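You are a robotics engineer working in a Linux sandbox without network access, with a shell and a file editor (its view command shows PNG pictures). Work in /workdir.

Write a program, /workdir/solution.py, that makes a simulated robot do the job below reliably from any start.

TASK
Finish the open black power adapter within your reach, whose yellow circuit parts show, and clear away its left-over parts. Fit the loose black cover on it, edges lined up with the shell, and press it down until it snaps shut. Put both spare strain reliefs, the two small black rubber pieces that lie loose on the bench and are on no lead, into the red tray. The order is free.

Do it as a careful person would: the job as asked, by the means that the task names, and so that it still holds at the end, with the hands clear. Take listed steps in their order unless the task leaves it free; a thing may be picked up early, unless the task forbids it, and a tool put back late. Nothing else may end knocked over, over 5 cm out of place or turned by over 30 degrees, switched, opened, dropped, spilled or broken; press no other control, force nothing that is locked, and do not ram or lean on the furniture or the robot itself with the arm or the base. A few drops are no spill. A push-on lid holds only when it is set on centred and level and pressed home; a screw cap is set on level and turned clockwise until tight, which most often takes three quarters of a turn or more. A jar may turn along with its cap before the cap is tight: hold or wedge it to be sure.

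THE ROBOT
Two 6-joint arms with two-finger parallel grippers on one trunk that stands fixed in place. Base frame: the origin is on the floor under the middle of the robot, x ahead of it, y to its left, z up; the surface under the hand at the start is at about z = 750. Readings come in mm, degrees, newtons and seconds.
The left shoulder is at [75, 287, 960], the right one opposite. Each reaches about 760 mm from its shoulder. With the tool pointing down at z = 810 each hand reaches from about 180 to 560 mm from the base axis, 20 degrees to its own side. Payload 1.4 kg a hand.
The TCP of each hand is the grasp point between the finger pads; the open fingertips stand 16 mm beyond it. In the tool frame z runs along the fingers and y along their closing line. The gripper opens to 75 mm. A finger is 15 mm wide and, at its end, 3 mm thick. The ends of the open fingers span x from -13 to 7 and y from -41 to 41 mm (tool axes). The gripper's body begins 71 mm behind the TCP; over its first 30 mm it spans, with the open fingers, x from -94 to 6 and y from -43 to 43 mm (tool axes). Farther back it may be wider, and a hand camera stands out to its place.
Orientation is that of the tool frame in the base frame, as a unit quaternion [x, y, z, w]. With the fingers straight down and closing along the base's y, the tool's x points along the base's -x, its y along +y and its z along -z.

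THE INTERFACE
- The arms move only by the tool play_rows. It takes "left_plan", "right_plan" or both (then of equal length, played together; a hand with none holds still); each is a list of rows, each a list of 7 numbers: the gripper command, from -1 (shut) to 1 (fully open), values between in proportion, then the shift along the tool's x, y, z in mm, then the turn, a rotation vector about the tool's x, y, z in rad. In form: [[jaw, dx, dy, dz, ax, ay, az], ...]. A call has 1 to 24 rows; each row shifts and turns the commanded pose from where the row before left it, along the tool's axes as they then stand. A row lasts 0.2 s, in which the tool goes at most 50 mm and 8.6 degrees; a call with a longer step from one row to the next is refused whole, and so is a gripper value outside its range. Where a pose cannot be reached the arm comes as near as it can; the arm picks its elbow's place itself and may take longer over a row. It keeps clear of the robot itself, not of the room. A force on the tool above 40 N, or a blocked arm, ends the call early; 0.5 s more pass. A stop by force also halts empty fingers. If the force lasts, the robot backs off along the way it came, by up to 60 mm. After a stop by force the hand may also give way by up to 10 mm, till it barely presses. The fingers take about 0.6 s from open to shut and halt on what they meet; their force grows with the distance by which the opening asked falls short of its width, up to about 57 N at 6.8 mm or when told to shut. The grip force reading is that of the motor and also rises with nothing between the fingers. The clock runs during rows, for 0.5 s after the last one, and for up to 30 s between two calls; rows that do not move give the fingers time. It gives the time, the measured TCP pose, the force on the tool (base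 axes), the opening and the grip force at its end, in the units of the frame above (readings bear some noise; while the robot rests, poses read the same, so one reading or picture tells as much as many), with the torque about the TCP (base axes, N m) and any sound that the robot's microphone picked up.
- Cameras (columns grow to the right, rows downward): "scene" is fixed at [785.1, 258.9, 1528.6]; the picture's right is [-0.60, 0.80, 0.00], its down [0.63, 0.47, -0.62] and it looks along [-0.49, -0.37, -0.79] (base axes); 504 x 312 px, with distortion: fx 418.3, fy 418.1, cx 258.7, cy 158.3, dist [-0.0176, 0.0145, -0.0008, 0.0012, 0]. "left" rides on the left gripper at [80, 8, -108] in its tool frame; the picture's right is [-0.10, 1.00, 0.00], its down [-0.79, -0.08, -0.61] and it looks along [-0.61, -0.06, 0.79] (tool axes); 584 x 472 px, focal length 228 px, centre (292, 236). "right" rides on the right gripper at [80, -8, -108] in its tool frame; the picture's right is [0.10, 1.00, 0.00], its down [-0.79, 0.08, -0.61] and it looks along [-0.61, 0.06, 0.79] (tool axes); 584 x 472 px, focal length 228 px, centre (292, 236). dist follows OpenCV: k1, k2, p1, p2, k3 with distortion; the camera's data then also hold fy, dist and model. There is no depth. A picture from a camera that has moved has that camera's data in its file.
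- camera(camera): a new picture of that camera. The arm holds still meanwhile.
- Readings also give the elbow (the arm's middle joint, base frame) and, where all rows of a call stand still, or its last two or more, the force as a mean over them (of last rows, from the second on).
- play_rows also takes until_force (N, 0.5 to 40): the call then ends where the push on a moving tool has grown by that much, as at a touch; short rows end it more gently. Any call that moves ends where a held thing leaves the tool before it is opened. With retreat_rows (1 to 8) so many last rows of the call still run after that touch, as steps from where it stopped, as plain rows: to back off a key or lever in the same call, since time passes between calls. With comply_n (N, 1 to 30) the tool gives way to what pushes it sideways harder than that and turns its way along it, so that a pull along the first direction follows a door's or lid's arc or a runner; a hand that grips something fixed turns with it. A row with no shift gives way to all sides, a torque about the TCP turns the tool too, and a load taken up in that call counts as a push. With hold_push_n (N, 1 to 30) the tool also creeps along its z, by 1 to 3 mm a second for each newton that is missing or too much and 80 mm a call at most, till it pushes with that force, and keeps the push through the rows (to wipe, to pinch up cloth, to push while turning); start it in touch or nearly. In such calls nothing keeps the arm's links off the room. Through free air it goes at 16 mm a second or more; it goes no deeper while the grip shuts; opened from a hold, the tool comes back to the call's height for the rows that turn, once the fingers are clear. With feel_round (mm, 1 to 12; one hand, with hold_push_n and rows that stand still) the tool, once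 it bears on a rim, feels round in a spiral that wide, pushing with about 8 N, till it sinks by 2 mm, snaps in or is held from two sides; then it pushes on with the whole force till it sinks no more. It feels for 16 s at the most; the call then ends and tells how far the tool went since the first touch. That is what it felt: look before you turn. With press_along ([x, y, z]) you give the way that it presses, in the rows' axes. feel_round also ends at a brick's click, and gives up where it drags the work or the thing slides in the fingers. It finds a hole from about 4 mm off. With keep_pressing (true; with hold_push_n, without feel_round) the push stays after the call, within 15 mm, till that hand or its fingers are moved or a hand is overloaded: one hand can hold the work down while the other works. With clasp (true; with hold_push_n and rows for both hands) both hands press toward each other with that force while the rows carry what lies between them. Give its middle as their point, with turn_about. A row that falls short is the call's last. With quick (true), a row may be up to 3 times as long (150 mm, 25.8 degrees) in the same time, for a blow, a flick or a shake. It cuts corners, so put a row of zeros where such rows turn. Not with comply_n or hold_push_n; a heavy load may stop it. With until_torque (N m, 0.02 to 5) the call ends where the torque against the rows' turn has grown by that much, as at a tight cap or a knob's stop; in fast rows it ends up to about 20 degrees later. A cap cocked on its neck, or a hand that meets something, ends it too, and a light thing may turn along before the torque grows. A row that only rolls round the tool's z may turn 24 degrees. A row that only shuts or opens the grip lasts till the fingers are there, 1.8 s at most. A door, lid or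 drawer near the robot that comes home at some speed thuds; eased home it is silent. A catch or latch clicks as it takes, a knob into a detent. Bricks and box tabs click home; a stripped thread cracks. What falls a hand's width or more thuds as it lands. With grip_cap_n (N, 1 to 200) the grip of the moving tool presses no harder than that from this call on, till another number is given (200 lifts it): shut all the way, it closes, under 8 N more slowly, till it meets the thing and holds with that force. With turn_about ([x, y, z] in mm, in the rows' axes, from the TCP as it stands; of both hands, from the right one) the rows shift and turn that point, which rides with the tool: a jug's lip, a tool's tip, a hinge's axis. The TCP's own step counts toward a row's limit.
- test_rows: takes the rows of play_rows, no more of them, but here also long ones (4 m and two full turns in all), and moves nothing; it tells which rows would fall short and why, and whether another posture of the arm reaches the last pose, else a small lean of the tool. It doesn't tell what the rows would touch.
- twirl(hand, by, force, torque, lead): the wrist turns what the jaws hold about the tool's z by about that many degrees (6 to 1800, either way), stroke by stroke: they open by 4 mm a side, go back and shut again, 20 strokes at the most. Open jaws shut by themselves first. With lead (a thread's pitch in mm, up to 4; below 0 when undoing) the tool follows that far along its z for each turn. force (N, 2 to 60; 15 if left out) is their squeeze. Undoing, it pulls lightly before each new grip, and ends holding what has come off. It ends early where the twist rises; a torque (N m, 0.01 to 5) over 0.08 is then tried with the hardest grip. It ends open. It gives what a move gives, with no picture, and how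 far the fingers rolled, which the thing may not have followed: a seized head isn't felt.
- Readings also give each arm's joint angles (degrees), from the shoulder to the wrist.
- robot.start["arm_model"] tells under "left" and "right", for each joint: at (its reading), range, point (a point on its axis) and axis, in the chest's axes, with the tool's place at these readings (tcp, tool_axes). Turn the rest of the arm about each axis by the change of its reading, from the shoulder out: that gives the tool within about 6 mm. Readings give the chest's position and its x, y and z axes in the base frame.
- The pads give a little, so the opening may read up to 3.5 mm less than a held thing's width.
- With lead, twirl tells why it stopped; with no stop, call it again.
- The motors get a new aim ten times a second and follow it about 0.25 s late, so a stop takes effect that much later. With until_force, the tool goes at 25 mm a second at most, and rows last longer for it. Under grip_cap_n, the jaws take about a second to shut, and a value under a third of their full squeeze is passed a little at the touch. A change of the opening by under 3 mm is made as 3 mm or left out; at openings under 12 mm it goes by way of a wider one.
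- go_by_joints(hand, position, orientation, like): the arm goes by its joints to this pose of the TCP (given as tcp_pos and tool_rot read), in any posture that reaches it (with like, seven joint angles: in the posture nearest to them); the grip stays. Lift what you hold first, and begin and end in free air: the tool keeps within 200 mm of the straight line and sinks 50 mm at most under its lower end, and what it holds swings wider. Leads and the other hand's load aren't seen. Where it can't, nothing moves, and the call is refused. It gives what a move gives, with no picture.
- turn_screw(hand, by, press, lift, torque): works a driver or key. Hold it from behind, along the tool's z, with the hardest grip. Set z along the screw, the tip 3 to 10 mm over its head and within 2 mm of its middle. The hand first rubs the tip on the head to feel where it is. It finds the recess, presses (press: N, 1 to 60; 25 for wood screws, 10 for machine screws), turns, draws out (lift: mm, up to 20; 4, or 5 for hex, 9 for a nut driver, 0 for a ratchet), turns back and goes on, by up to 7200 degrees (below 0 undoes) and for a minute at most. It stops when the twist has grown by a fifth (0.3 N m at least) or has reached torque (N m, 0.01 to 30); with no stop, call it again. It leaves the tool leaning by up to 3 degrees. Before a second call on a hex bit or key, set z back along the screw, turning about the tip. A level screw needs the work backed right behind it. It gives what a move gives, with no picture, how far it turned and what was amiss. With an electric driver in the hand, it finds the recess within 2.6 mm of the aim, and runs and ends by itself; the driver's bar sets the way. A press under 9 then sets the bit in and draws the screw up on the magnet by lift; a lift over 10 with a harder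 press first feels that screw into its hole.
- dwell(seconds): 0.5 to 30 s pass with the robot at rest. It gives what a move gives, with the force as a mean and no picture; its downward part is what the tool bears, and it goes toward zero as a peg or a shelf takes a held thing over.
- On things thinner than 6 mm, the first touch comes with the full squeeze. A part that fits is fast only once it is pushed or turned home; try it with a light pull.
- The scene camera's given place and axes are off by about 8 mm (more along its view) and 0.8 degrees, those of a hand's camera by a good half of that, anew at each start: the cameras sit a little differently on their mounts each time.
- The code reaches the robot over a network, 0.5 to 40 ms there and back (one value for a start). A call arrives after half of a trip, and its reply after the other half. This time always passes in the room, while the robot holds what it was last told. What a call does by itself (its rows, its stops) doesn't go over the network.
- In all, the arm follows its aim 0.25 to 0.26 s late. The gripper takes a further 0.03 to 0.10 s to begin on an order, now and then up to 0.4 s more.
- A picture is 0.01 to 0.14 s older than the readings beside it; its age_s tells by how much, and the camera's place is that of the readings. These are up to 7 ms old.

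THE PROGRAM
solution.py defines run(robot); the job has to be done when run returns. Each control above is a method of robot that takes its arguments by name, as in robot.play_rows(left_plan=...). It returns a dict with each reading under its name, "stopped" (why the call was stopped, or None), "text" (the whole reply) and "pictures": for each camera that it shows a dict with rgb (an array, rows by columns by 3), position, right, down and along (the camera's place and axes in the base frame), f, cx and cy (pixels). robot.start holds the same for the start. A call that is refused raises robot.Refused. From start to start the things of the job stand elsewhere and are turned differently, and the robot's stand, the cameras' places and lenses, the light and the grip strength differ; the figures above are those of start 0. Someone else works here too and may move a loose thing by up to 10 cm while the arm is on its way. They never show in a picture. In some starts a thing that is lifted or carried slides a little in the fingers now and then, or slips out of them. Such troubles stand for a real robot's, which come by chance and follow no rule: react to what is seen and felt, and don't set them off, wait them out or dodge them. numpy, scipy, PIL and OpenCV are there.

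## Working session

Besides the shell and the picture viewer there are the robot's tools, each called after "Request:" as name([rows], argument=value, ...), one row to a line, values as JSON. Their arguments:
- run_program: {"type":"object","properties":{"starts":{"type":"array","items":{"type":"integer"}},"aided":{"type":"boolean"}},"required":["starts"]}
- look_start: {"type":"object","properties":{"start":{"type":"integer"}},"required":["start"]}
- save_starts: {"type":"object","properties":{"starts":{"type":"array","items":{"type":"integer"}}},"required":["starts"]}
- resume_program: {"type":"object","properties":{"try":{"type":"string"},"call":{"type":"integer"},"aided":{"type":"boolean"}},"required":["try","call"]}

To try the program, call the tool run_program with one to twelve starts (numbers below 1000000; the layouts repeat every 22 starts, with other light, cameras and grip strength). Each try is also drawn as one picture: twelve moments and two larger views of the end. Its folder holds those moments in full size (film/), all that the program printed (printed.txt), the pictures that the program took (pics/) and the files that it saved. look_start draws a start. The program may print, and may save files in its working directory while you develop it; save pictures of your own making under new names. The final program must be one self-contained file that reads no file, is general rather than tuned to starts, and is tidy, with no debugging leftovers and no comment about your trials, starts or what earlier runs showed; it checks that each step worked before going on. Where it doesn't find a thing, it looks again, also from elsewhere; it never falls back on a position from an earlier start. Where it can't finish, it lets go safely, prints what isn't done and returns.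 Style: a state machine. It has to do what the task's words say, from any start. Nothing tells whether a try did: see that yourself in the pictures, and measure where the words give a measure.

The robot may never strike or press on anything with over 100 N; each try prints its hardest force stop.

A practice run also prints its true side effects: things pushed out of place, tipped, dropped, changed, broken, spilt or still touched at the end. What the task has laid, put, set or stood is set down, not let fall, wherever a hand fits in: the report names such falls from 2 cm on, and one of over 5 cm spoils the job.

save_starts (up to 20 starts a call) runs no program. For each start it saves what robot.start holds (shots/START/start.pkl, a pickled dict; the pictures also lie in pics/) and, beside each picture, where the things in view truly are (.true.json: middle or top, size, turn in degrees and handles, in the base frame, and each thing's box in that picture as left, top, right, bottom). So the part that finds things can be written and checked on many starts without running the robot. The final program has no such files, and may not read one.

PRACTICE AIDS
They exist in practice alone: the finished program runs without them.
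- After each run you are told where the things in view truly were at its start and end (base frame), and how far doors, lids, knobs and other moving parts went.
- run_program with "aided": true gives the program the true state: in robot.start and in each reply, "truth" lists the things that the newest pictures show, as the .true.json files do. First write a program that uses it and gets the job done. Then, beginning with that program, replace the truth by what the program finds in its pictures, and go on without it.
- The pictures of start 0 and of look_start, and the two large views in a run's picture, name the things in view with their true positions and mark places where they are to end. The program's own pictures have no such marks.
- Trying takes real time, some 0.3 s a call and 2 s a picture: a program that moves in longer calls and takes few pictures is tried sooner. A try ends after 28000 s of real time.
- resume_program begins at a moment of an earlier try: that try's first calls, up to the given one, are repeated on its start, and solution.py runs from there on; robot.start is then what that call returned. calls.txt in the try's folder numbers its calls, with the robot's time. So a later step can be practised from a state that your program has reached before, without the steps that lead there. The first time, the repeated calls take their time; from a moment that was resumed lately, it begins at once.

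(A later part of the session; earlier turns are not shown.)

View /workdir/view/lefts.png

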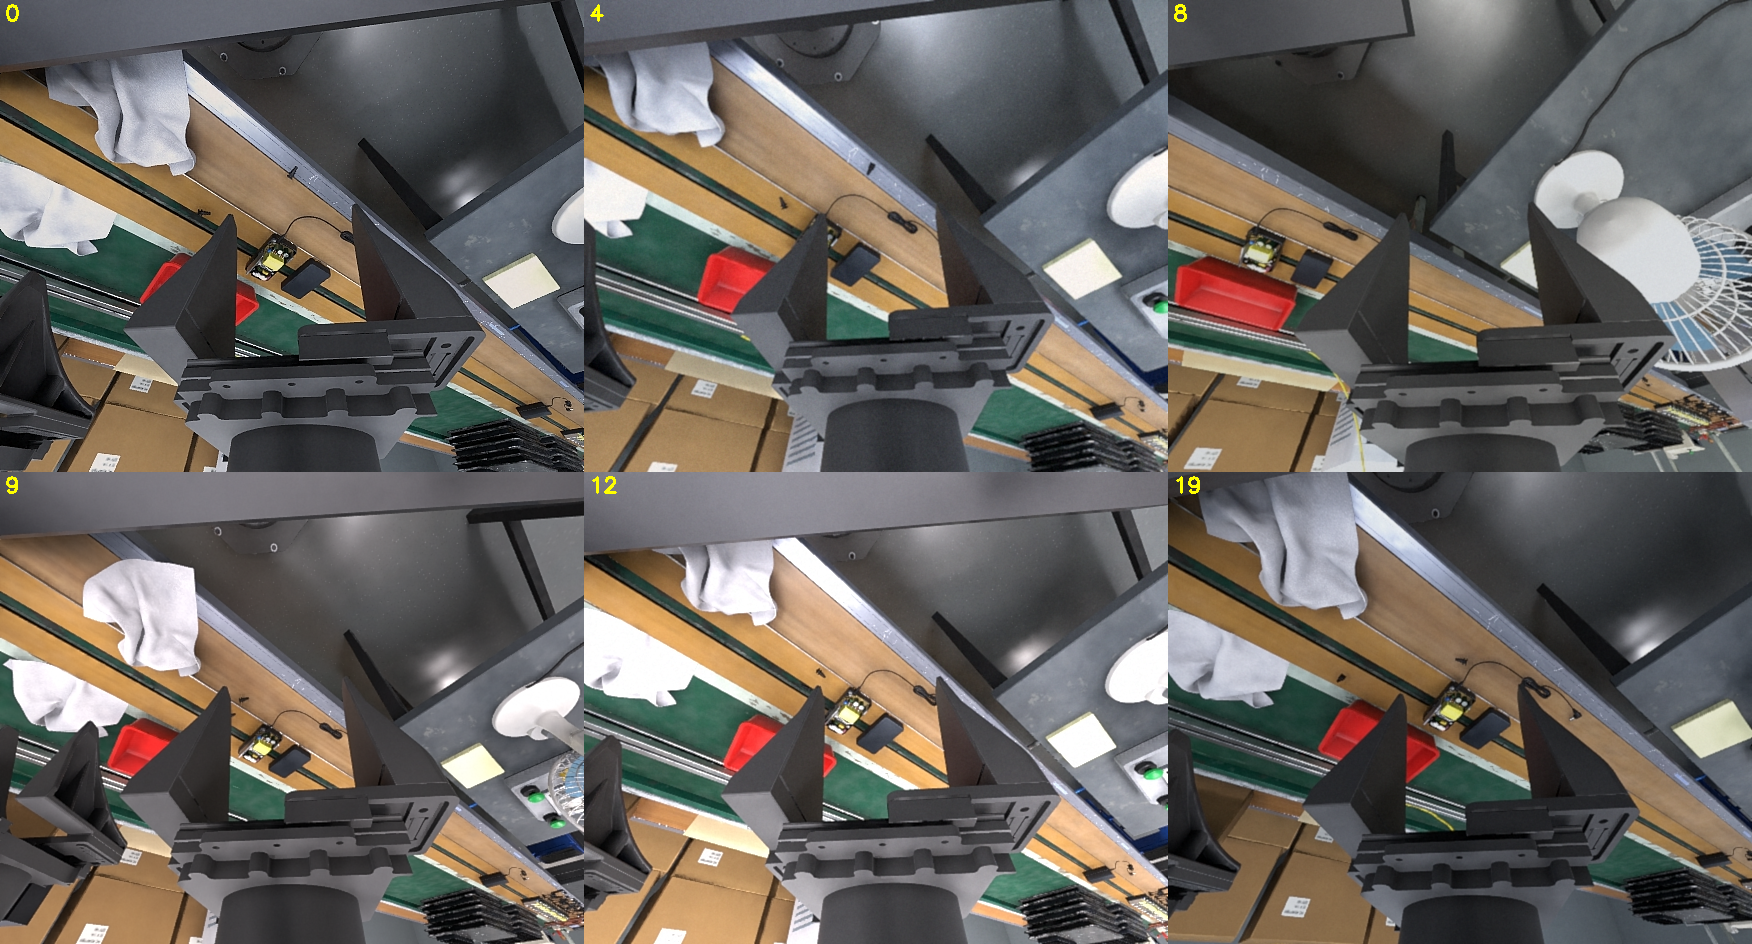

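View /workdir/view/z.png

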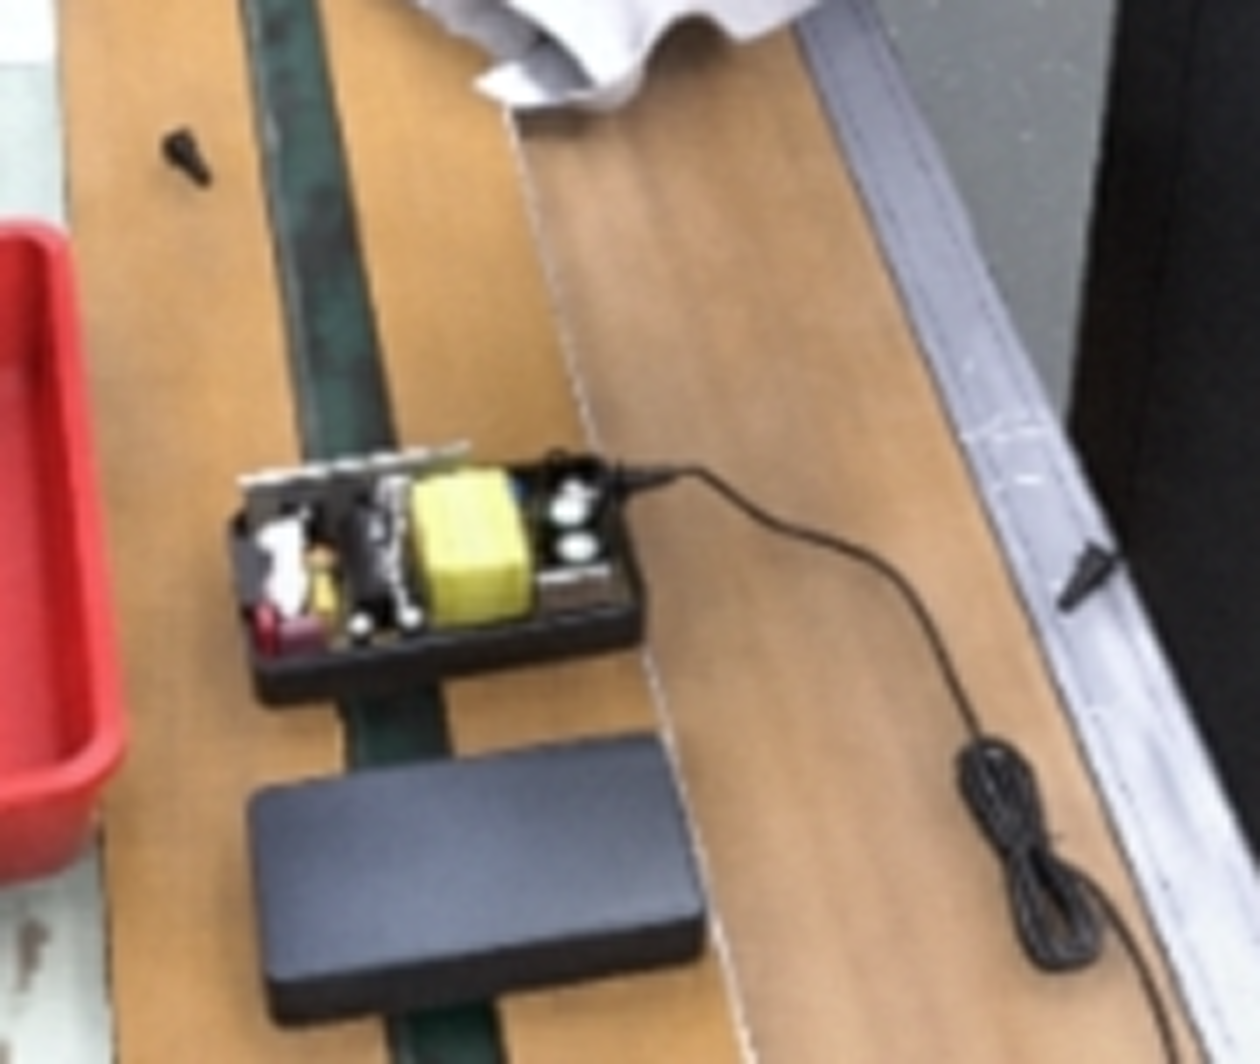

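```bash
mkdir -p /workdir/dev; cd /workdir/dev; cat > kin.py <<'EOF'
import numpy as np, pickle
from scipy.spatial.transform import Rotation as Rot
from scipy.optimize import least_squares
class Kin:
    def __init__(s, start, side):
        m=start['arm_model'][side]
        s.at=np.array(m['at']); s.rng=np.array(m['range']); s.pt=np.array(m['point']); s.ax=np.array(m['axis'])
        s.tcp=np.array(m['tcp']); s.R=np.array(m['tool_axes']).T
        s.cp=np.array(start['chest position']); s.cR=np.array(start['chest axes']).T
        s.idx=[0,1,3,4,5,6]
    def fk(s,q):
        R=np.eye(3); t=np.zeros(3)
        for i in s.idx:
            Ri=Rot.from_rotvec(s.ax[i]/np.linalg.norm(s.ax[i])*np.radians(q[i]-s.at[i])).as_matrix()
            t=R@(s.pt[i]-Ri@s.pt[i])+t; R=R@Ri
        return s.cR@(R@s.tcp+t)+s.cp, s.cR@R@s.R
    def ik(s,p,R,q0=None):
        q=(s.at if q0 is None else np.array(q0)).copy()
        def f(x):
            q[s.idx]=x; pp,RR=s.fk(q)
            return np.r_[pp-p,200*Rot.from_matrix(RR@R.T).as_rotvec()]
        lo,hi=s.rng[s.idx].T
        r=least_squares(f,np.clip(q[s.idx],lo+.1,hi-.1),bounds=(lo,hi))
        q[s.idx]=r.x
        return q,np.linalg.norm(r.fun)
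def tool(yaw,tilt):
    return Rot.from_euler('z',yaw,degrees=True).as_matrix()@Rot.from_euler('y',-tilt,degrees=True).as_matrix()@np.diag([-1.,1,-1])
if __name__=='__main__':
    d=pickle.load(open('../shots/0/start.pkl','rb'))
    np.set_printoptions(precision=1,suppress=True,linewidth=200)
    for side in ['left','right']:
        k=Kin(d,side)
        for name,p in [('cov',[523,113]),('cov',[559,149]),('cov',[559,78]),('cov',[559,7]),('cov',[594,43]),('cov',[629,78]),('ad',[453,49]),('ad',[489,-57]),('ad',[524,-22]),('ad',[559,14])]:
            for yaw in ([-45] if side=='left' else [-45,45,135]):
                out=None
                for tilt in range(0,70,3):
                    q,e=k.ik(np.r_[p,775.],tool(yaw,tilt))
                    if e<0.5: out=(tilt,q);break
                print(side,name,p,yaw,out)
EOF
python3 kin.py
```

```text
left cov [523, 113] -45 (3, array([ 23.4,  76. ,   0. ,  29.2,  72. ,  88.9, -21.5]))
left cov [559, 149] -45 (9, array([ 17.7,  74.6,   0. ,  31.6,  65.8,  85.9, -27. ]))
left cov [559, 78] -45 (15, array([ 23.9,  75.5,   0. ,  29.9,  60.6,  84.7, -20.4]))
left cov [559, 7] -45 (24, array([ 29.7,  72.6,   0. ,  37. ,  47.1,  83.8, -14.1]))
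left cov [594, 43] -45 (27, array([ 24.4,  75. ,   0. ,  32.9,  46.6,  80.8, -18.5]))
left cov [629, 78] -45 (33, array([ 19.1,  74.3,   0. ,  36.1,  39.4,  76.2, -22.2]))
left ad [453, 49] -45 (0, array([ 33.6,  66.5,   0. ,  48.7,  64.8,  90. , -11.4]))
left ad [489, -57] -45 (18, array([39.6, 74.1,  0. , 33. , 54.9, 88.3, -5.1]))
left ad [524, -22] -45 (18, array([34.6, 81.9,  0. , 17.3, 63.1, 86.8, -9.9]))
left ad [559, 14] -45 (21, array([ 29.3,  79.3,   0. ,  22.9,  57.5,  84.4, -14.7]))
right cov [523, 113] -45 None
right cov [523, 113] 45 (33, array([41.4, 75.6,  0. , 33.7, 37.7, 88.1, -3. ]))
right cov [523, 113] 135 None
right cov [559, 149] -45 None
right cov [559, 149] 45 (45, array([41.5, 82. ,  0. , 26.4, 26.6, 87.6, -2.4]))
right cov [559, 149] 135 None
right cov [559, 78] -45 None
right cov [559, 78] 45 (33, array([36.4, 81.1,  0. , 22.6, 43.6, 85.3, -7.2]))
right cov [559, 78] 135 None
right cov [559, 7] -45 None
right cov [559, 7] 45 (24, array([ 31. ,  77.6,   0. ,  27.1,  52. ,  84.3, -12.9]))
right cov [559, 7] 135 None
right cov [594, 43] -45 None
right cov [594, 43] 45 (36, array([ 31.4,  79.5,   0. ,  26.9,  38.3,  82.1, -11.1]))
right cov [594, 43] 135 None
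right cov [629, 78] -45 None
right cov [629, 78] 45 (51, array([31.6, 79.3,  0. , 35.3, 15.2, 79.7, -8.5]))
right cov [629, 78] 135 None
right ad [453, 49] -45 (0, array([36.9, 77.7,  0. , 26.3, 76.1, 90. , 81.9]))
right ad [453, 49] 45 (9, array([41.7, 79.6,  0. , 21.4, 70. , 89.5, -3.2]))
right ad [453, 49] 135 (0, array([ 46.4,  73.8,   0. ,  34.1,  72.1,  90. , -88.6]))
right ad [489, -57] -45 (0, array([24.7, 65.5,  0. , 50.6, 63.9, 90. , 69.8]))
right ad [489, -57] 45 (3, array([ 30.6,  72.8,   0. ,  35.7,  68.6,  89.2, -14.4]))
right ad [489, -57] 135 (0, array([  34.6,   58.5,    0. ,   64.4,   57.1,   90. , -100.4]))
right ad [524, -22] -45 (18, array([ 31.9,  83.2,   0. ,  13.8,  78.7, 107.5,  76.3]))
right ad [524, -22] 45 (15, array([ 30.9,  71.8,   0. ,  37.3,  56.3,  86.4, -13.6]))
right ad [524, -22] 135 (0, array([ 35.5,  80.2,   0. ,  21.1,  78.6,  90. , -99.4]))
right ad [559, 14] -45 None
right ad [559, 14] 45 (24, array([ 31.6,  84.1,   0. ,  13.8,  58.7,  84.6, -12.3]))
right ad [559, 14] 135 None
```

```bash
cd /workdir; cat > solution.py <<'EOF'
import numpy as np, pickle, time
from scipy.spatial.transform import Rotation as Rot
np.set_printoptions(precision=1,suppress=True,linewidth=200)
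def tool(yaw,tilt):
    return Rot.from_euler('z',yaw,degrees=True).as_matrix()@Rot.from_euler('y',-tilt,degrees=True).as_matrix()@np.diag([-1.,1,-1])
LOG=[]
def pose(r,side): return np.array(r[side+'_tcp_pos']),Rot.from_quat(r[side+'_tool_rot']).as_matrix()
def rows(p0,R0,p1,R1,jaw,step=30,astep=6):
    rv=Rot.from_matrix(R0.T@R1).as_rotvec()
    n=int(max(1,np.ceil(np.linalg.norm(p1-p0)/step),np.ceil(np.degrees(np.linalg.norm(rv))/astep)))
    out=[];R=R0
    for i in range(n):
        out.append([jaw,*map(float,R.T@(p1-p0)/n),*map(float,rv/n)])
        R=R@Rot.from_rotvec(rv/n).as_matrix()
    return out
def run(robot):
    r=robot.start
    print([k for k in r], dir(robot))
    T={t['name']:t for t in r['truth']}
    cmd={s:pose(r,s) for s in ('left','right')}
    def go(side,p,R,jaw=1,**k):
        p=np.array(p,float)
        rr=rows(*cmd[side],p,R,jaw)
        while rr:
            r=robot.play_rows(**{side+'_plan':rr[:24]},**k); rr=rr[24:]
        cmd[side]=(p,R)
        pm,Rm=pose(r,side)
        print(side,'cmd',p,'err',pm-p,np.degrees(Rot.from_matrix(Rm@R.T).as_rotvec()),'F',r[side+'_ft_force'],r['stopped'],list(r.get('pictures',{})),r['clock'],r[side+'_joint angles'])
        return r
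    def shot(c,tag):
        r=robot.camera(camera=c); LOG.append((tag,c,r)); return r
    cov=np.array(T['adapter cover']['centre']); ad=np.array(T['closed power adapter']['centre'])
    r=go('left',[400,100,950],tool(-30,10)); print(r['text'])
    r=shot('left','a'); print(r['text'])
    go('left',cov+[-30,30,120],tool(-45,25)); shot('left','b')
    go('left',cov+[0,0,70],tool(-45,25)); shot('left','c')
    go('left',cov+[0,0,40],tool(-45,25)); shot('left','d')
    go('left',ad+[0,0,60],tool(-45,25)); shot('left','e')
    go('left',ad+[-30,30,70],tool(-45,0)); shot('left','f')
    go('left',ad+[0,0,60],tool(-45,25)); shot('left','e2')
    go('right',ad+[-90,-90,130],tool(45,10)); shot('right','g')
    go('right',ad+[-90,-90,60],tool(45,10)); shot('right','h')
    go('right',ad+[-90,-90,80],tool(45,30)); shot('right','i')
    shot('scene','s')
    go('right',ad+[-90,-90,80],tool(45,30),jaw=-1); shot('right','j')
    go('right',ad+[-90,-90,80],tool(45,30),jaw=0); shot('right','k')
    pickle.dump(LOG,open('log.pkl','wb'))
EOF
```

```text
(no output)
```

Request:
run_program(starts=[0], aided=true)

```text
start 0: the program ran to its end; ended at 16 s after 25 calls; force stops 0; side effects: none; picture: runs/003_start0/film.png
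truly, at the start (base frame, mm): closed power adapter middle [489.0, 14.0, 772.0], turned -133.0 degrees; spare strain relief middle [321.0, 74.0, 754.0], turned -130.0 degrees; red reject tray middle [573.0, -148.0, 775.0], turned -135.0 degrees; spare strain relief middle [376.0, -85.0, 760.0], turned 163.0 degrees; white rag middle [220.0, -131.0, 762.0], its own corners [[306.0, -111.0, 760.0], [252.0, -137.0, 753.0], [191.0, -226.0, 758.0], [138.0, -41.0, 742.0]], 49% lying open; strain relief middle [435.0, 41.0, 773.0], turned -133.0 degrees; output lead middle [420.0, 99.0, 756.0]; white rag middle [366.0, -364.0, 764.0], its own corners [[446.0, -328.0, 755.0], [387.0, -353.0, 751.0], [265.0, -423.0, 753.0], [365.0, -242.0, 751.0]], 40% lying open; coiled lead middle [471.0, 180.0, 755.0], turned 47.0 degrees; plug lead middle [496.0, 226.0, 752.0]; adapter cover middle [559.0, 78.0, 765.0], turned -135.0 degrees; barrel plug middle [547.0, 260.0, 755.0], turned -135.0 degrees
truly, at the end (base frame, mm): closed power adapter middle [484.0, 8.0, 772.0], turned -133.0 degrees; spare strain relief middle [321.0, 74.0, 754.0], turned -130.0 degrees; red reject tray middle [573.0, -148.0, 775.0], turned -135.0 degrees; spare strain relief middle [376.0, -85.0, 760.0], turned 163.0 degrees; output wire middle [441.0, 18.0, 773.0]; strain relief middle [431.0, 36.0, 774.0], turned -138.0 degrees; adapter cover middle [559.0, 78.0, 765.0], turned -135.0 degrees; output lead middle [420.0, 97.0, 756.0]; coiled lead middle [471.0, 180.0, 755.0], turned 47.0 degrees; plug lead middle [496.0, 226.0, 752.0]; white rag middle [220.0, -131.0, 762.0], its own corners [[306.0, -111.0, 760.0], [252.0, -137.0, 753.0], [191.0, -226.0, 758.0], [138.0, -41.0, 742.0]], 49%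 lying open; white rag middle [366.0, -364.0, 764.0], its own corners [[446.0, -328.0, 755.0], [387.0, -353.0, 751.0], [265.0, -423.0, 753.0], [365.0, -242.0, 751.0]], 40% lying open; aluminium profile middle [707.0, -240.0, 770.0], turned -133.0 degrees
'__str__', '__subclasshook__', '__weakref__', '_answer', '_n', 'start']
left cmd [400. 100. 950.] err [-2.7 -0.1 -0.7] [0.2 0.1 0.1] F [0.6, -2.1, 0.7] None [] 1.8 [30.7, 27.7, 0.0, 76.1, 66.4, 90.3, 0.8]
clock: 1.8
left_tcp_pos: [397.3, 99.9, 949.3]
left_tool_rot: [0.257, 0.963, -0.021, 0.083]
left_ft_force: [0.6, -2.1, 0.7]
left_wrist_torque: [0.08, 0.04, 0.11]
left_width: 75.0
left_gripper_force: 0.0
left_joint angles: [30.7, 27.7, 0.0, 76.1, 66.4, 90.3, 0.8]
left_elbow: [183.1, 227.1, 1193.8]
right_tcp_pos: [299.1, -151.4, 991.6]
right_tool_rot: [-0.001, 1.0, 0.001, 0.007]
right_ft_force: [-0.3, -0.3, -1.2]
right_wrist_torque: [-0.03, 0.0, 0.0]
right_width: 75.0
right_gripper_force: 0.1
right_joint angles: [27.8, 9.7, 0.0, 91.2, 78.3, 90.2, 27.7]
right_elbow: [117.1, -269.8, 1220.0]
left joints allow a turn about the tool's z of: [120.0, -120.0]
chest position: [-0.1, -0.3, 959.8]
chest axes: [[1.0, 0.0, 0.0], [0.0, 1.0, 0.0], [0.0, 0.0, 1.0]]
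taken
left cmd [529. 108. 885.] err [-3.2 -1.3  0.7] [0.2 0.2 0.4] F [-9.1, 3.6, -0.4] None [] 3.4 [21.2, 42.4, 0.0, 68.6, 46.2, 80.4, -21.6]
left cmd [559.  78. 835.] err [ 3.5 -1.7  5.3] [-0.5 -0.6 -0.1] F [-10.6, 4.5, -0.5] None [] 4.6 [22.7, 56.2, 0.0, 54.5, 45.4, 80.5, -20.5]
left cmd [559.  78. 805.] err [ 4.9 -1.7  9.4] [-0.5 -0.6 -0.1] F [3.2, -0.7, 2.7] None [] 5.3 [22.7, 57.8, 0.0, 57.3, 40.8, 80.5, -20.5]
left cmd [489.  14. 832.] err [-1.3  1.9 -6.4] [ 0.2  0.8 -0.3] F [10.8, -6.5, -1.2] None [] 6.7 [32.8, 47.8, 0.0, 73.1, 35.5, 84.5, -11.3]
left cmd [459.  44. 842.] err [1.9 0.1 4. ] [-0.6 -0.5 -0.2] F [-8.6, 6.6, -0.8] None [] 8.3 [33.5, 68.0, 0.0, 29.4, 81.8, 89.7, -11.6]
left cmd [489.  14. 832.] err [-2.4  0.5 -7.3] [ 0.7  0.9 -0.6] F [-3.3, 1.2, -0.7] None [] 9.8 [33.1, 48.2, 0.0, 72.5, 36.0, 84.9, -11.4]
right cmd [399. -76. 902.] err [-2.9 -3.7  5.2] [-0.2  0.1 -1.8] F [-6.6, -5.7, -1.5] None [] 12.0 [33.6, 30.6, 0.0, 81.3, 58.4, 88.5, -9.4]
right cmd [399. -76. 832.] err [-2.8 -3.7 75.2] [-0.3  0.  -1.8] F [-4.2, -2.5, -1.5] None [] 12.8 [33.6, 30.6, 0.0, 81.3, 58.4, 88.5, -9.4]
right cmd [399. -76. 852.] err [-2.9 -0.6 67.8] [-0.6  0.7 -1.2] F [3.4, 4.3, 0.2] None [] 14.2 [32.4, 13.7, 0.0, 105.0, 32.6, 84.5, -10.0]
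right cmd [399. -76. 852.] err [-2.8 -0.5 68.2] [-0.4  0.2 -1.2] F [0.4, 0.5, -0.1] None [] 15.4 [32.5, 13.5, 0.0, 105.3, 32.3, 84.5, -10.0]
right cmd [399. -76. 852.] err [-2.6 -0.7 68.3] [-0.4  0.2 -1.2] F [1.8, 1.1, 1.1] None [] 16.4 [32.4, 13.5, 0.0, 105.3, 32.3, 84.5, -10.0]
```

```bash
cd /workdir/runs/003_start0; ls . pics film; cat calls.txt | cut -c1-300; head -c 1500 printed.txt
```

```text
.:
calls.txt
film
film.png
log.pkl
pics
printed.txt
solution.py

film:
00_0s.png
01_0s.png
02_5s.png
03_5s.png
04_5s.png
05_12s.png
06_12s.png
07_14s.png
08_14s.png
09_14s.png
10_16s.png
11_16s.png

pics:
000_left.json
000_left.png
000_right.json
000_right.png
000_scene.json
000_scene.png
002_left.json
002_left.png
004_left.json
004_left.png
006_left.json
006_left.png
009_left.json
009_left.png
011_left.json
011_left.png
013_left.json
013_left.png
015_left.json
015_left.png
018_right.json
018_right.png
020_right.json
020_right.png
022_right.json
022_right.png
023_scene.json
023_scene.png
025_right.json
025_right.png
027_right.json
027_right.png
1 1.8 s play_rows
2 1.9 s camera
3 3.4 s play_rows
4 3.4 s camera
5 4.6 s play_rows
6 4.6 s camera
7 5.3 s play_rows
8 5.4 s camera
9 6.7 s play_rows
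10 6.7 s camera
11 8.3 s play_rows
12 8.3 s camera
13 9.8 s play_rows
14 9.9 s camera
15 12.0 s play_rows
16 12.1 s camera
17 12.8 s play_rows
18 12.8 s camera
19 14.2 s play_rows
20 14.2 s camera
21 14.3 s camera
22 15.4 s play_rows
23 15.4 s camera
24 16.4 s play_rows
25 16.4 s camera
['stopped', 'text', 'clock', 'left_tcp_pos', 'left_tool_rot', 'left_ft_force', 'left_wrist_torque', 'left_width', 'left_gripper_force', 'left_joint angles', 'left_elbow', 'right_tcp_pos', 'right_tool_rot', 'right_ft_force', 'right_wrist_torque', 'right_width', 'right_gripper_force', 'right_joint angles', 'right_elbow', 'chest position', 'chest axes', 'truth', 'pictures', 'arm_model'] ['Refused', '__class__', '__delattr__', '__dict__', '__dir__', '__doc__', '__eq__', '__firstlineno__', '__format__', '__ge__', '__getattr__', '__getattribute__', '__getstate__', '__gt__', '__hash__', '__init__', '__init_subclass__', '__le__', '__lt__', '__module__', '__ne__', '__new__', '__reduce__', '__reduce_ex__', '__repr__', '__setattr__', '__sizeof__', '__static_attributes__', '__str__', '__subclasshook__', '__weakref__', '_answer', '_n', 'start']
left cmd [400. 100. 950.] err [-2.7 -0.1 -0.7] [0.2 0.1 0.1] F [0.6, -2.1, 0.7] None [] 1.8 [30.7, 27.7, 0.0, 76.1, 66.4, 90.3, 0.8]
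clock: 1.8
left_tcp_pos: [397.3, 99.9, 949.3]
left_tool_rot: [0.257, 0.963, -0.021, 0.083]
left_ft_force: [0.6, -2.1, 0.7]
left_wrist_torque: [0.08, 0.04, 0.11]
left_width: 75.0
left_gripper_force: 0.0
left_joint angles: [30.7, 27.7, 0.0, 76.1, 66.4, 90.3, 0.8]
left_elbow: [183.1, 227.1, 1193.8]
right_tcp_pos: [299.1, -151.4, 991.6]
right_tool_rot: [-0.001, 1.0, 0.001, 0.007]
right_ft_force: [-0.3, -0.3, -1.2]
right_wrist_torque: [-0.03, 0.0, 0.0]
right_width: 75.0
right_gripper_force: 0.1
right_joint angles: [27.8, 9
```

View /workdir/runs/003_start0/film.png

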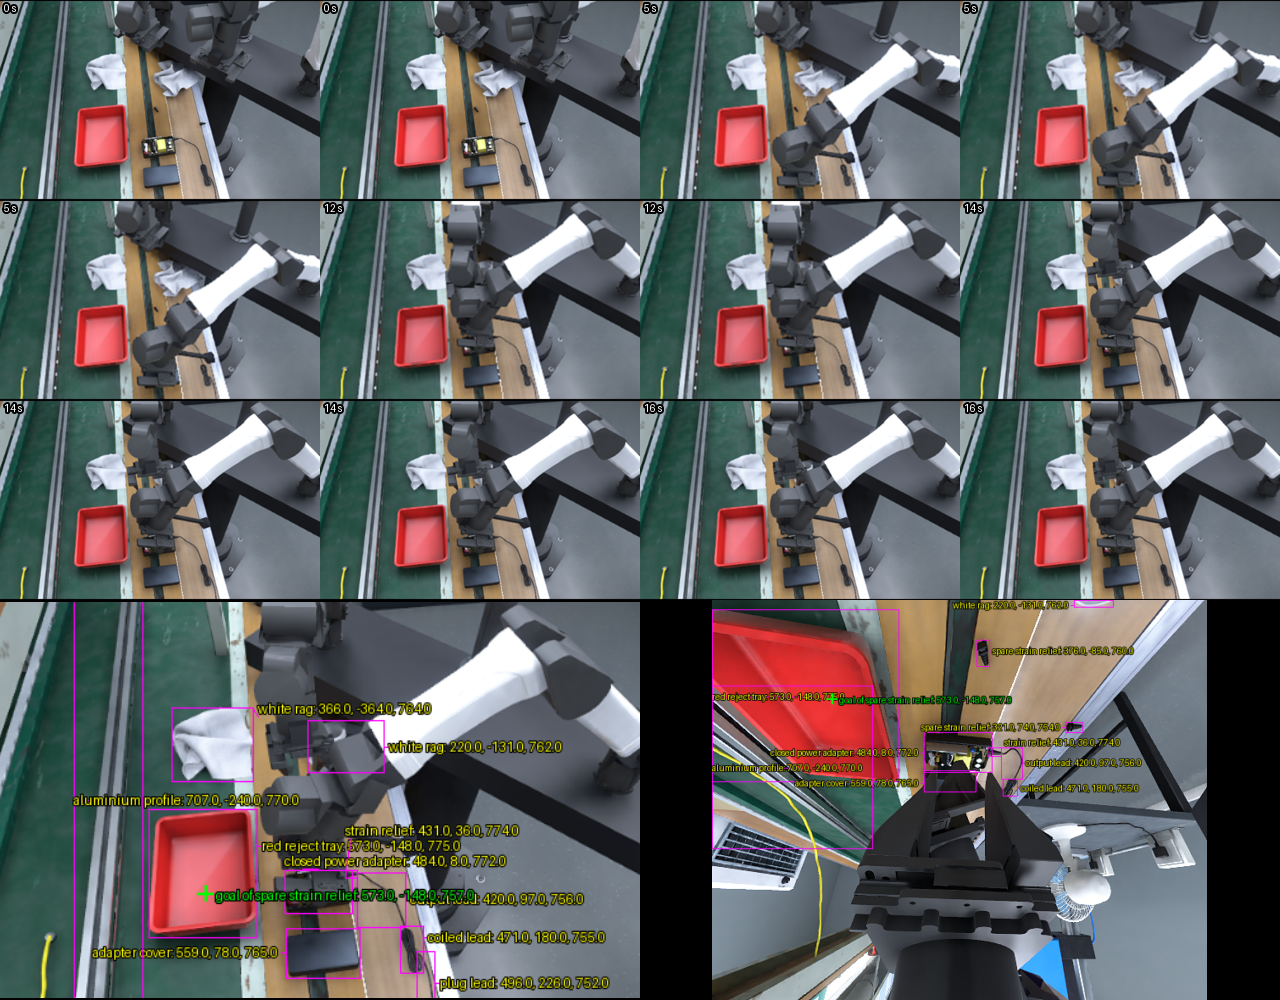

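```bash
cd /workdir/dev; cat > mont.py <<'EOF'
import cv2,sys,numpy as np
def mont(ims,out,cols=3,scale=1,labels=None):
    h=max(i.shape[0] for i in ims); w=max(i.shape[1] for i in ims)
    L=[]
    for k,i in enumerate(ims):
        c=np.zeros((h,w,3),np.uint8); c[:i.shape[0],:i.shape[1]]=i
        if scale!=1: c=cv2.resize(c,None,fx=scale,fy=scale,interpolation=cv2.INTER_CUBIC if scale>1 else cv2.INTER_AREA)
        if labels: cv2.putText(c,str(labels[k]),(5,18),0,0.55,(0,255,255),2)
        L.append(c)
    while len(L)%cols: L.append(np.zeros_like(L[0]))
    cv2.imwrite(out,np.vstack([np.hstack(L[i:i+cols]) for i in range(0,len(L),cols)]))
if __name__=='__main__':
    fs=sys.argv[3:]
    mont([cv2.imread(f) for f in fs],'/workdir/view/m.png',int(sys.argv[1]),float(sys.argv[2]),[f.split('/')[-1] for f in fs])
EOF
python3 mont.py 3 1 ../runs/003_start0/pics/0{02,04,06,09,11,13,15}_left.png ../runs/003_start0/pics/0{18,25}_right.png
```

```text
(no output)
```

View /workdir/view/m.png

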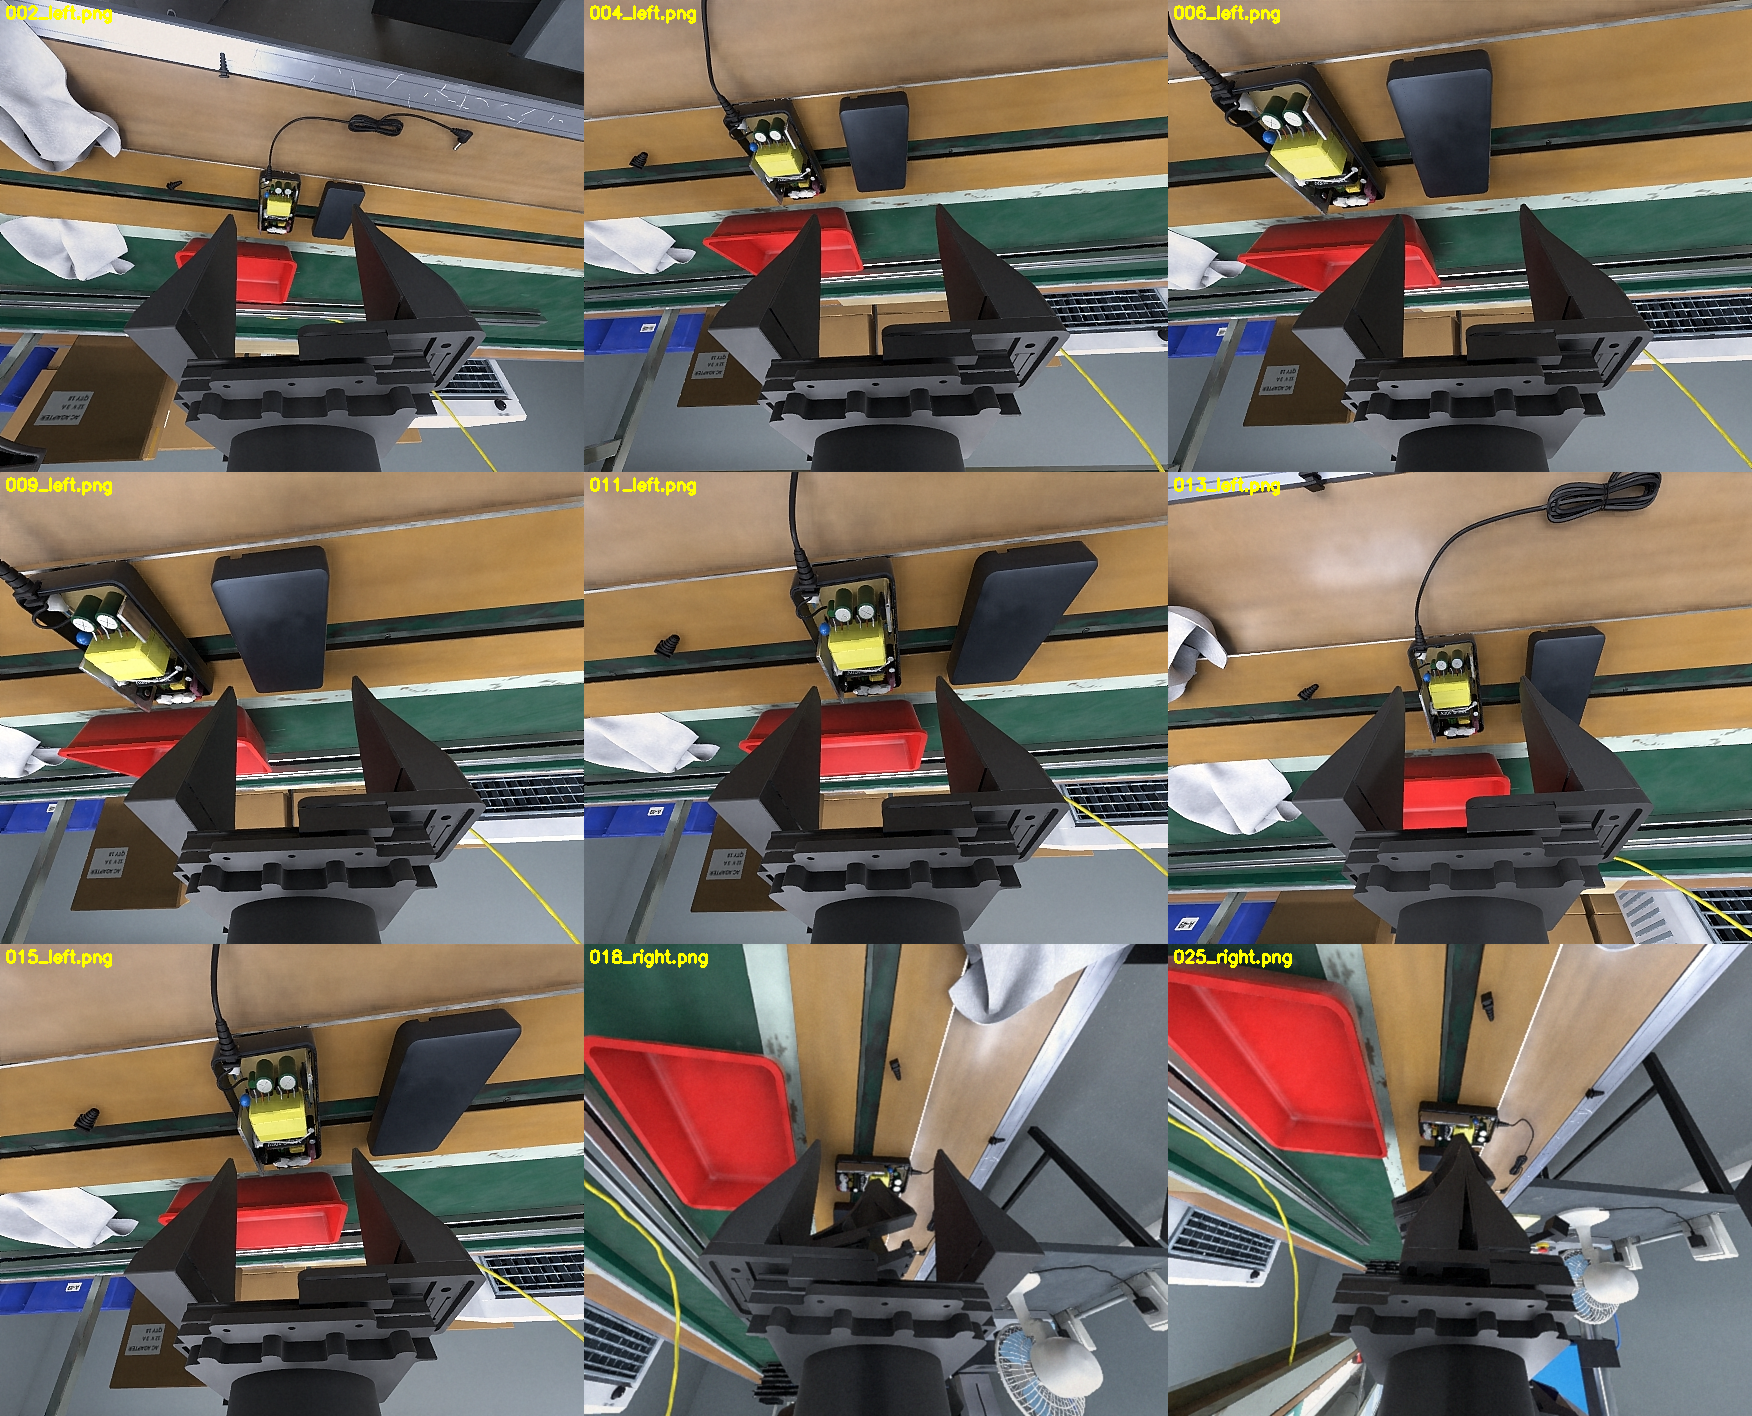

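```bash
cd /workdir/dev; python3 -c "
import pickle,cv2,numpy as np
from mont import mont
L=pickle.load(open('../runs/003_start0/log.pkl','rb'))
for tag,c,r in L:
    print(tag,c,list(r.keys())[:6],[(t['name'],t['centre']) for t in r.get('truth',[]) if 'adapter' in t['name']])
print(L[0][2].keys(), L[0][2]['pictures']['left'].keys())
g=lambda i:L[i][2]['pictures'][L[i][1]]['rgb'][:,:,::-1]
gam=lambda a:(255*(a/255.)**0.55).astype(np.uint8)
mont([gam(g(3)[60:250,0:340]),gam(g(4)[60:250,190:530])],'../view/z.png',1,4)
"
```

```text
a left ['stopped', 'text', 'taken', 'truth', 'pictures'] [('closed power adapter', [489.0, 14.0, 772.0]), ('adapter cover', [559.0, 78.0, 765.0])]
b left ['stopped', 'text', 'taken', 'truth', 'pictures'] [('closed power adapter', [489.0, 14.0, 772.0]), ('adapter cover', [559.0, 78.0, 765.0])]
c left ['stopped', 'text', 'taken', 'truth', 'pictures'] [('closed power adapter', [489.0, 14.0, 772.0]), ('adapter cover', [559.0, 78.0, 765.0])]
d left ['stopped', 'text', 'taken', 'truth', 'pictures'] [('closed power adapter', [489.0, 14.0, 772.0]), ('adapter cover', [559.0, 78.0, 765.0])]
e left ['stopped', 'text', 'taken', 'truth', 'pictures'] [('closed power adapter', [484.0, 8.0, 772.0]), ('adapter cover', [559.0, 78.0, 765.0])]
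f left ['stopped', 'text', 'taken', 'truth', 'pictures'] [('closed power adapter', [484.0, 8.0, 772.0]), ('adapter cover', [559.0, 78.0, 765.0])]
e2 left ['stopped', 'text', 'taken', 'truth', 'pictures'] [('closed power adapter', [484.0, 8.0, 772.0]), ('adapter cover', [559.0, 78.0, 765.0])]
g right ['stopped', 'text', 'taken', 'truth', 'pictures'] [('closed power adapter', [484.0, 8.0, 772.0]), ('adapter cover', [559.0, 78.0, 765.0])]
h right ['stopped', 'text', 'taken', 'truth', 'pictures'] [('closed power adapter', [484.0, 8.0, 772.0]), ('adapter cover', [559.0, 78.0, 765.0])]
i right ['stopped', 'text', 'taken', 'truth', 'pictures'] [('closed power adapter', [484.0, 8.0, 772.0]), ('adapter cover', [559.0, 78.0, 765.0])]
s scene ['stopped', 'text', 'taken', 'truth', 'pictures'] [('closed power adapter', [484.0, 8.0, 772.0]), ('adapter cover', [559.0, 78.0, 765.0])]
j right ['stopped', 'text', 'taken', 'truth', 'pictures'] [('closed power adapter', [484.0, 8.0, 772.0]), ('adapter cover', [559.0, 78.0, 765.0])]
k right ['stopped', 'text', 'taken', 'truth', 'pictures'] [('closed power adapter', [484.0, 8.0, 772.0]), ('adapter cover', [559.0, 78.0, 765.0])]
dict_keys(['stopped', 'text', 'taken', 'truth', 'pictures']) dict_keys(['position', 'right', 'down', 'along', 'f', 'cx', 'cy', 'age_s', 'rgb'])
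```

View /workdir/view/z.png

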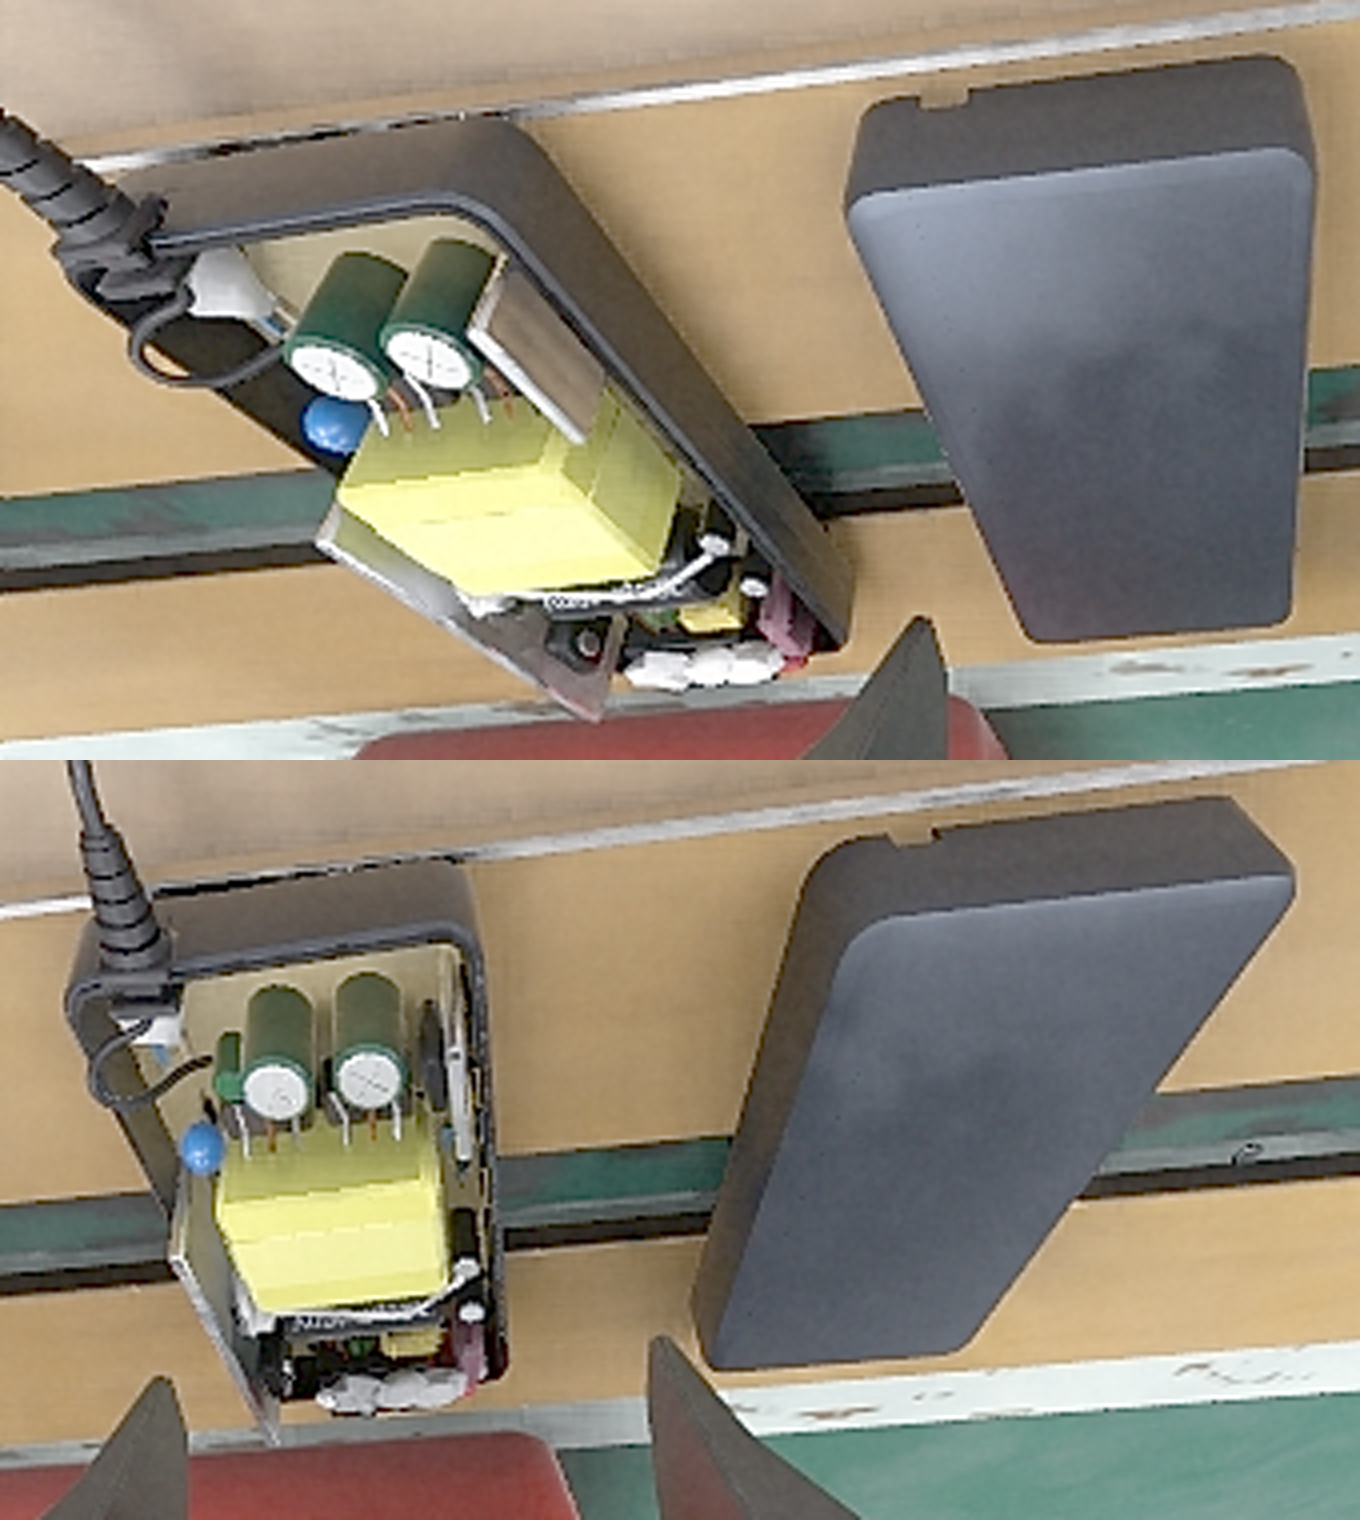

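```bash
cd /workdir; cat > dev/lib0.py <<'EOF'
import numpy as np, pickle, time
from scipy.spatial.transform import Rotation as Rot
from kin import *
np.set_printoptions(precision=1,suppress=True,linewidth=200)
def pose(r,side): return np.array(r[side+'_tcp_pos']),Rot.from_quat(r[side+'_tool_rot']).as_matrix()
def rows(p0,R0,p1,R1,jaw,step=30,astep=6):
    rv=Rot.from_matrix(R0.T@R1).as_rotvec()
    n=int(max(1,np.ceil(np.linalg.norm(p1-p0)/step),np.ceil(np.degrees(np.linalg.norm(rv))/astep)))
    out=[];R=R0
    for i in range(n):
        out.append([jaw,*map(float,R.T@(p1-p0)/n),*map(float,rv/n)])
        R=R@Rot.from_rotvec(rv/n).as_matrix()
    return out
class X:
    def __init__(s,robot):
        s.robot=robot; s.r=robot.start; s.log=[('start',None,robot.start)]
        s.cmd={h:pose(s.r,h) for h in ('left','right')}
        s.jaw={'left':1,'right':1}
        s.kin={h:Kin(robot.start,h) for h in ('left','right')}
    def go(s,side,p,R,jaw=None,step=30,still=0,verbose=True,**k):
        if jaw is not None: s.jaw[side]=jaw
        p=np.array(p,float)
        rr=rows(*s.cmd[side],p,R,s.jaw[side],step)+[[s.jaw[side],0,0,0,0,0,0]]*still
        while rr:
            r=s.robot.play_rows(**{side+'_plan':rr[:24]},**k); rr=rr[24:]
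        s.cmd[side]=(p,R); s.r=r
        s.log.append(('go',(side,p,R),r))
        pm,Rm=pose(r,side)
        if verbose: print(side,'cmd',p,'err',pm-p,np.degrees(Rot.from_matrix(Rm@R.T).as_rotvec()),'F',r[side+'_ft_force'],r['stopped'],r['clock'],'w',r[side+'_width'])
        extra=[l for l in r['text'].split('\n') if not l.startswith(('left_','right_','chest','clock','left joints','right joints'))]
        if extra: print('   TEXT',extra)
        return r
    def shot(s,c,tag=''):
        r=s.robot.camera(camera=c); s.log.append(('shot',(c,tag),dict(s.r,**r))); return r
    def save(s): pickle.dump(s.log,open('log.pkl','wb'))
EOF
cat > solution.py <<'EOF'
import sys; sys.path.insert(0,'/workdir/dev')
from lib0 import *
def run(robot):
    x=X(robot)
    rng=np.random.default_rng(0)
    x.go('right',[300,-250,990],tool(0,0))
    p0=np.array([520,20,860.]); R0=tool(-45,30)
    x.go('left',p0+[0,0,50],R0)
    x.go('left',p0,R0)
    x.go('left',p0,R0,still=3)
    x.go('left',p0,R0,still=10)
    for d in ([0,0,1],[.707,.707,0],[.707,-.707,0]):
        for k in [2,4,6,8,12,16,20,16,12,8,4,0,-4,-8,-12,0]:
            x.go('left',p0+k*np.array(d),R0,verbose=False)
    for i in range(40):
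        s=[3,8,25][i%3]
        x.go('left',p0+rng.normal(size=3)*s*[1,1,.6],Rot.from_rotvec(rng.normal(size=3)*s*0.003).as_matrix()@R0,verbose=False)
    x.go('left',[300,250,950],tool(0,0))
    p0=np.array([400,-30,880.]); R0=tool(30,5)
    x.go('right',p0,R0)
    for i in range(40):
        s=[3,8,25][i%3]
        x.go('right',p0+rng.normal(size=3)*s*[1,1,.6],Rot.from_rotvec(rng.normal(size=3)*s*0.003).as_matrix()@R0,verbose=False)
    print(robot.test_rows(right_plan=[[1,0,0,20,0,0,0]]))
    print(robot.test_rows(right_plan=[[1,-300,0,20,0,0,0]]))
    x.save()
EOF
```

```text
(no output)
```

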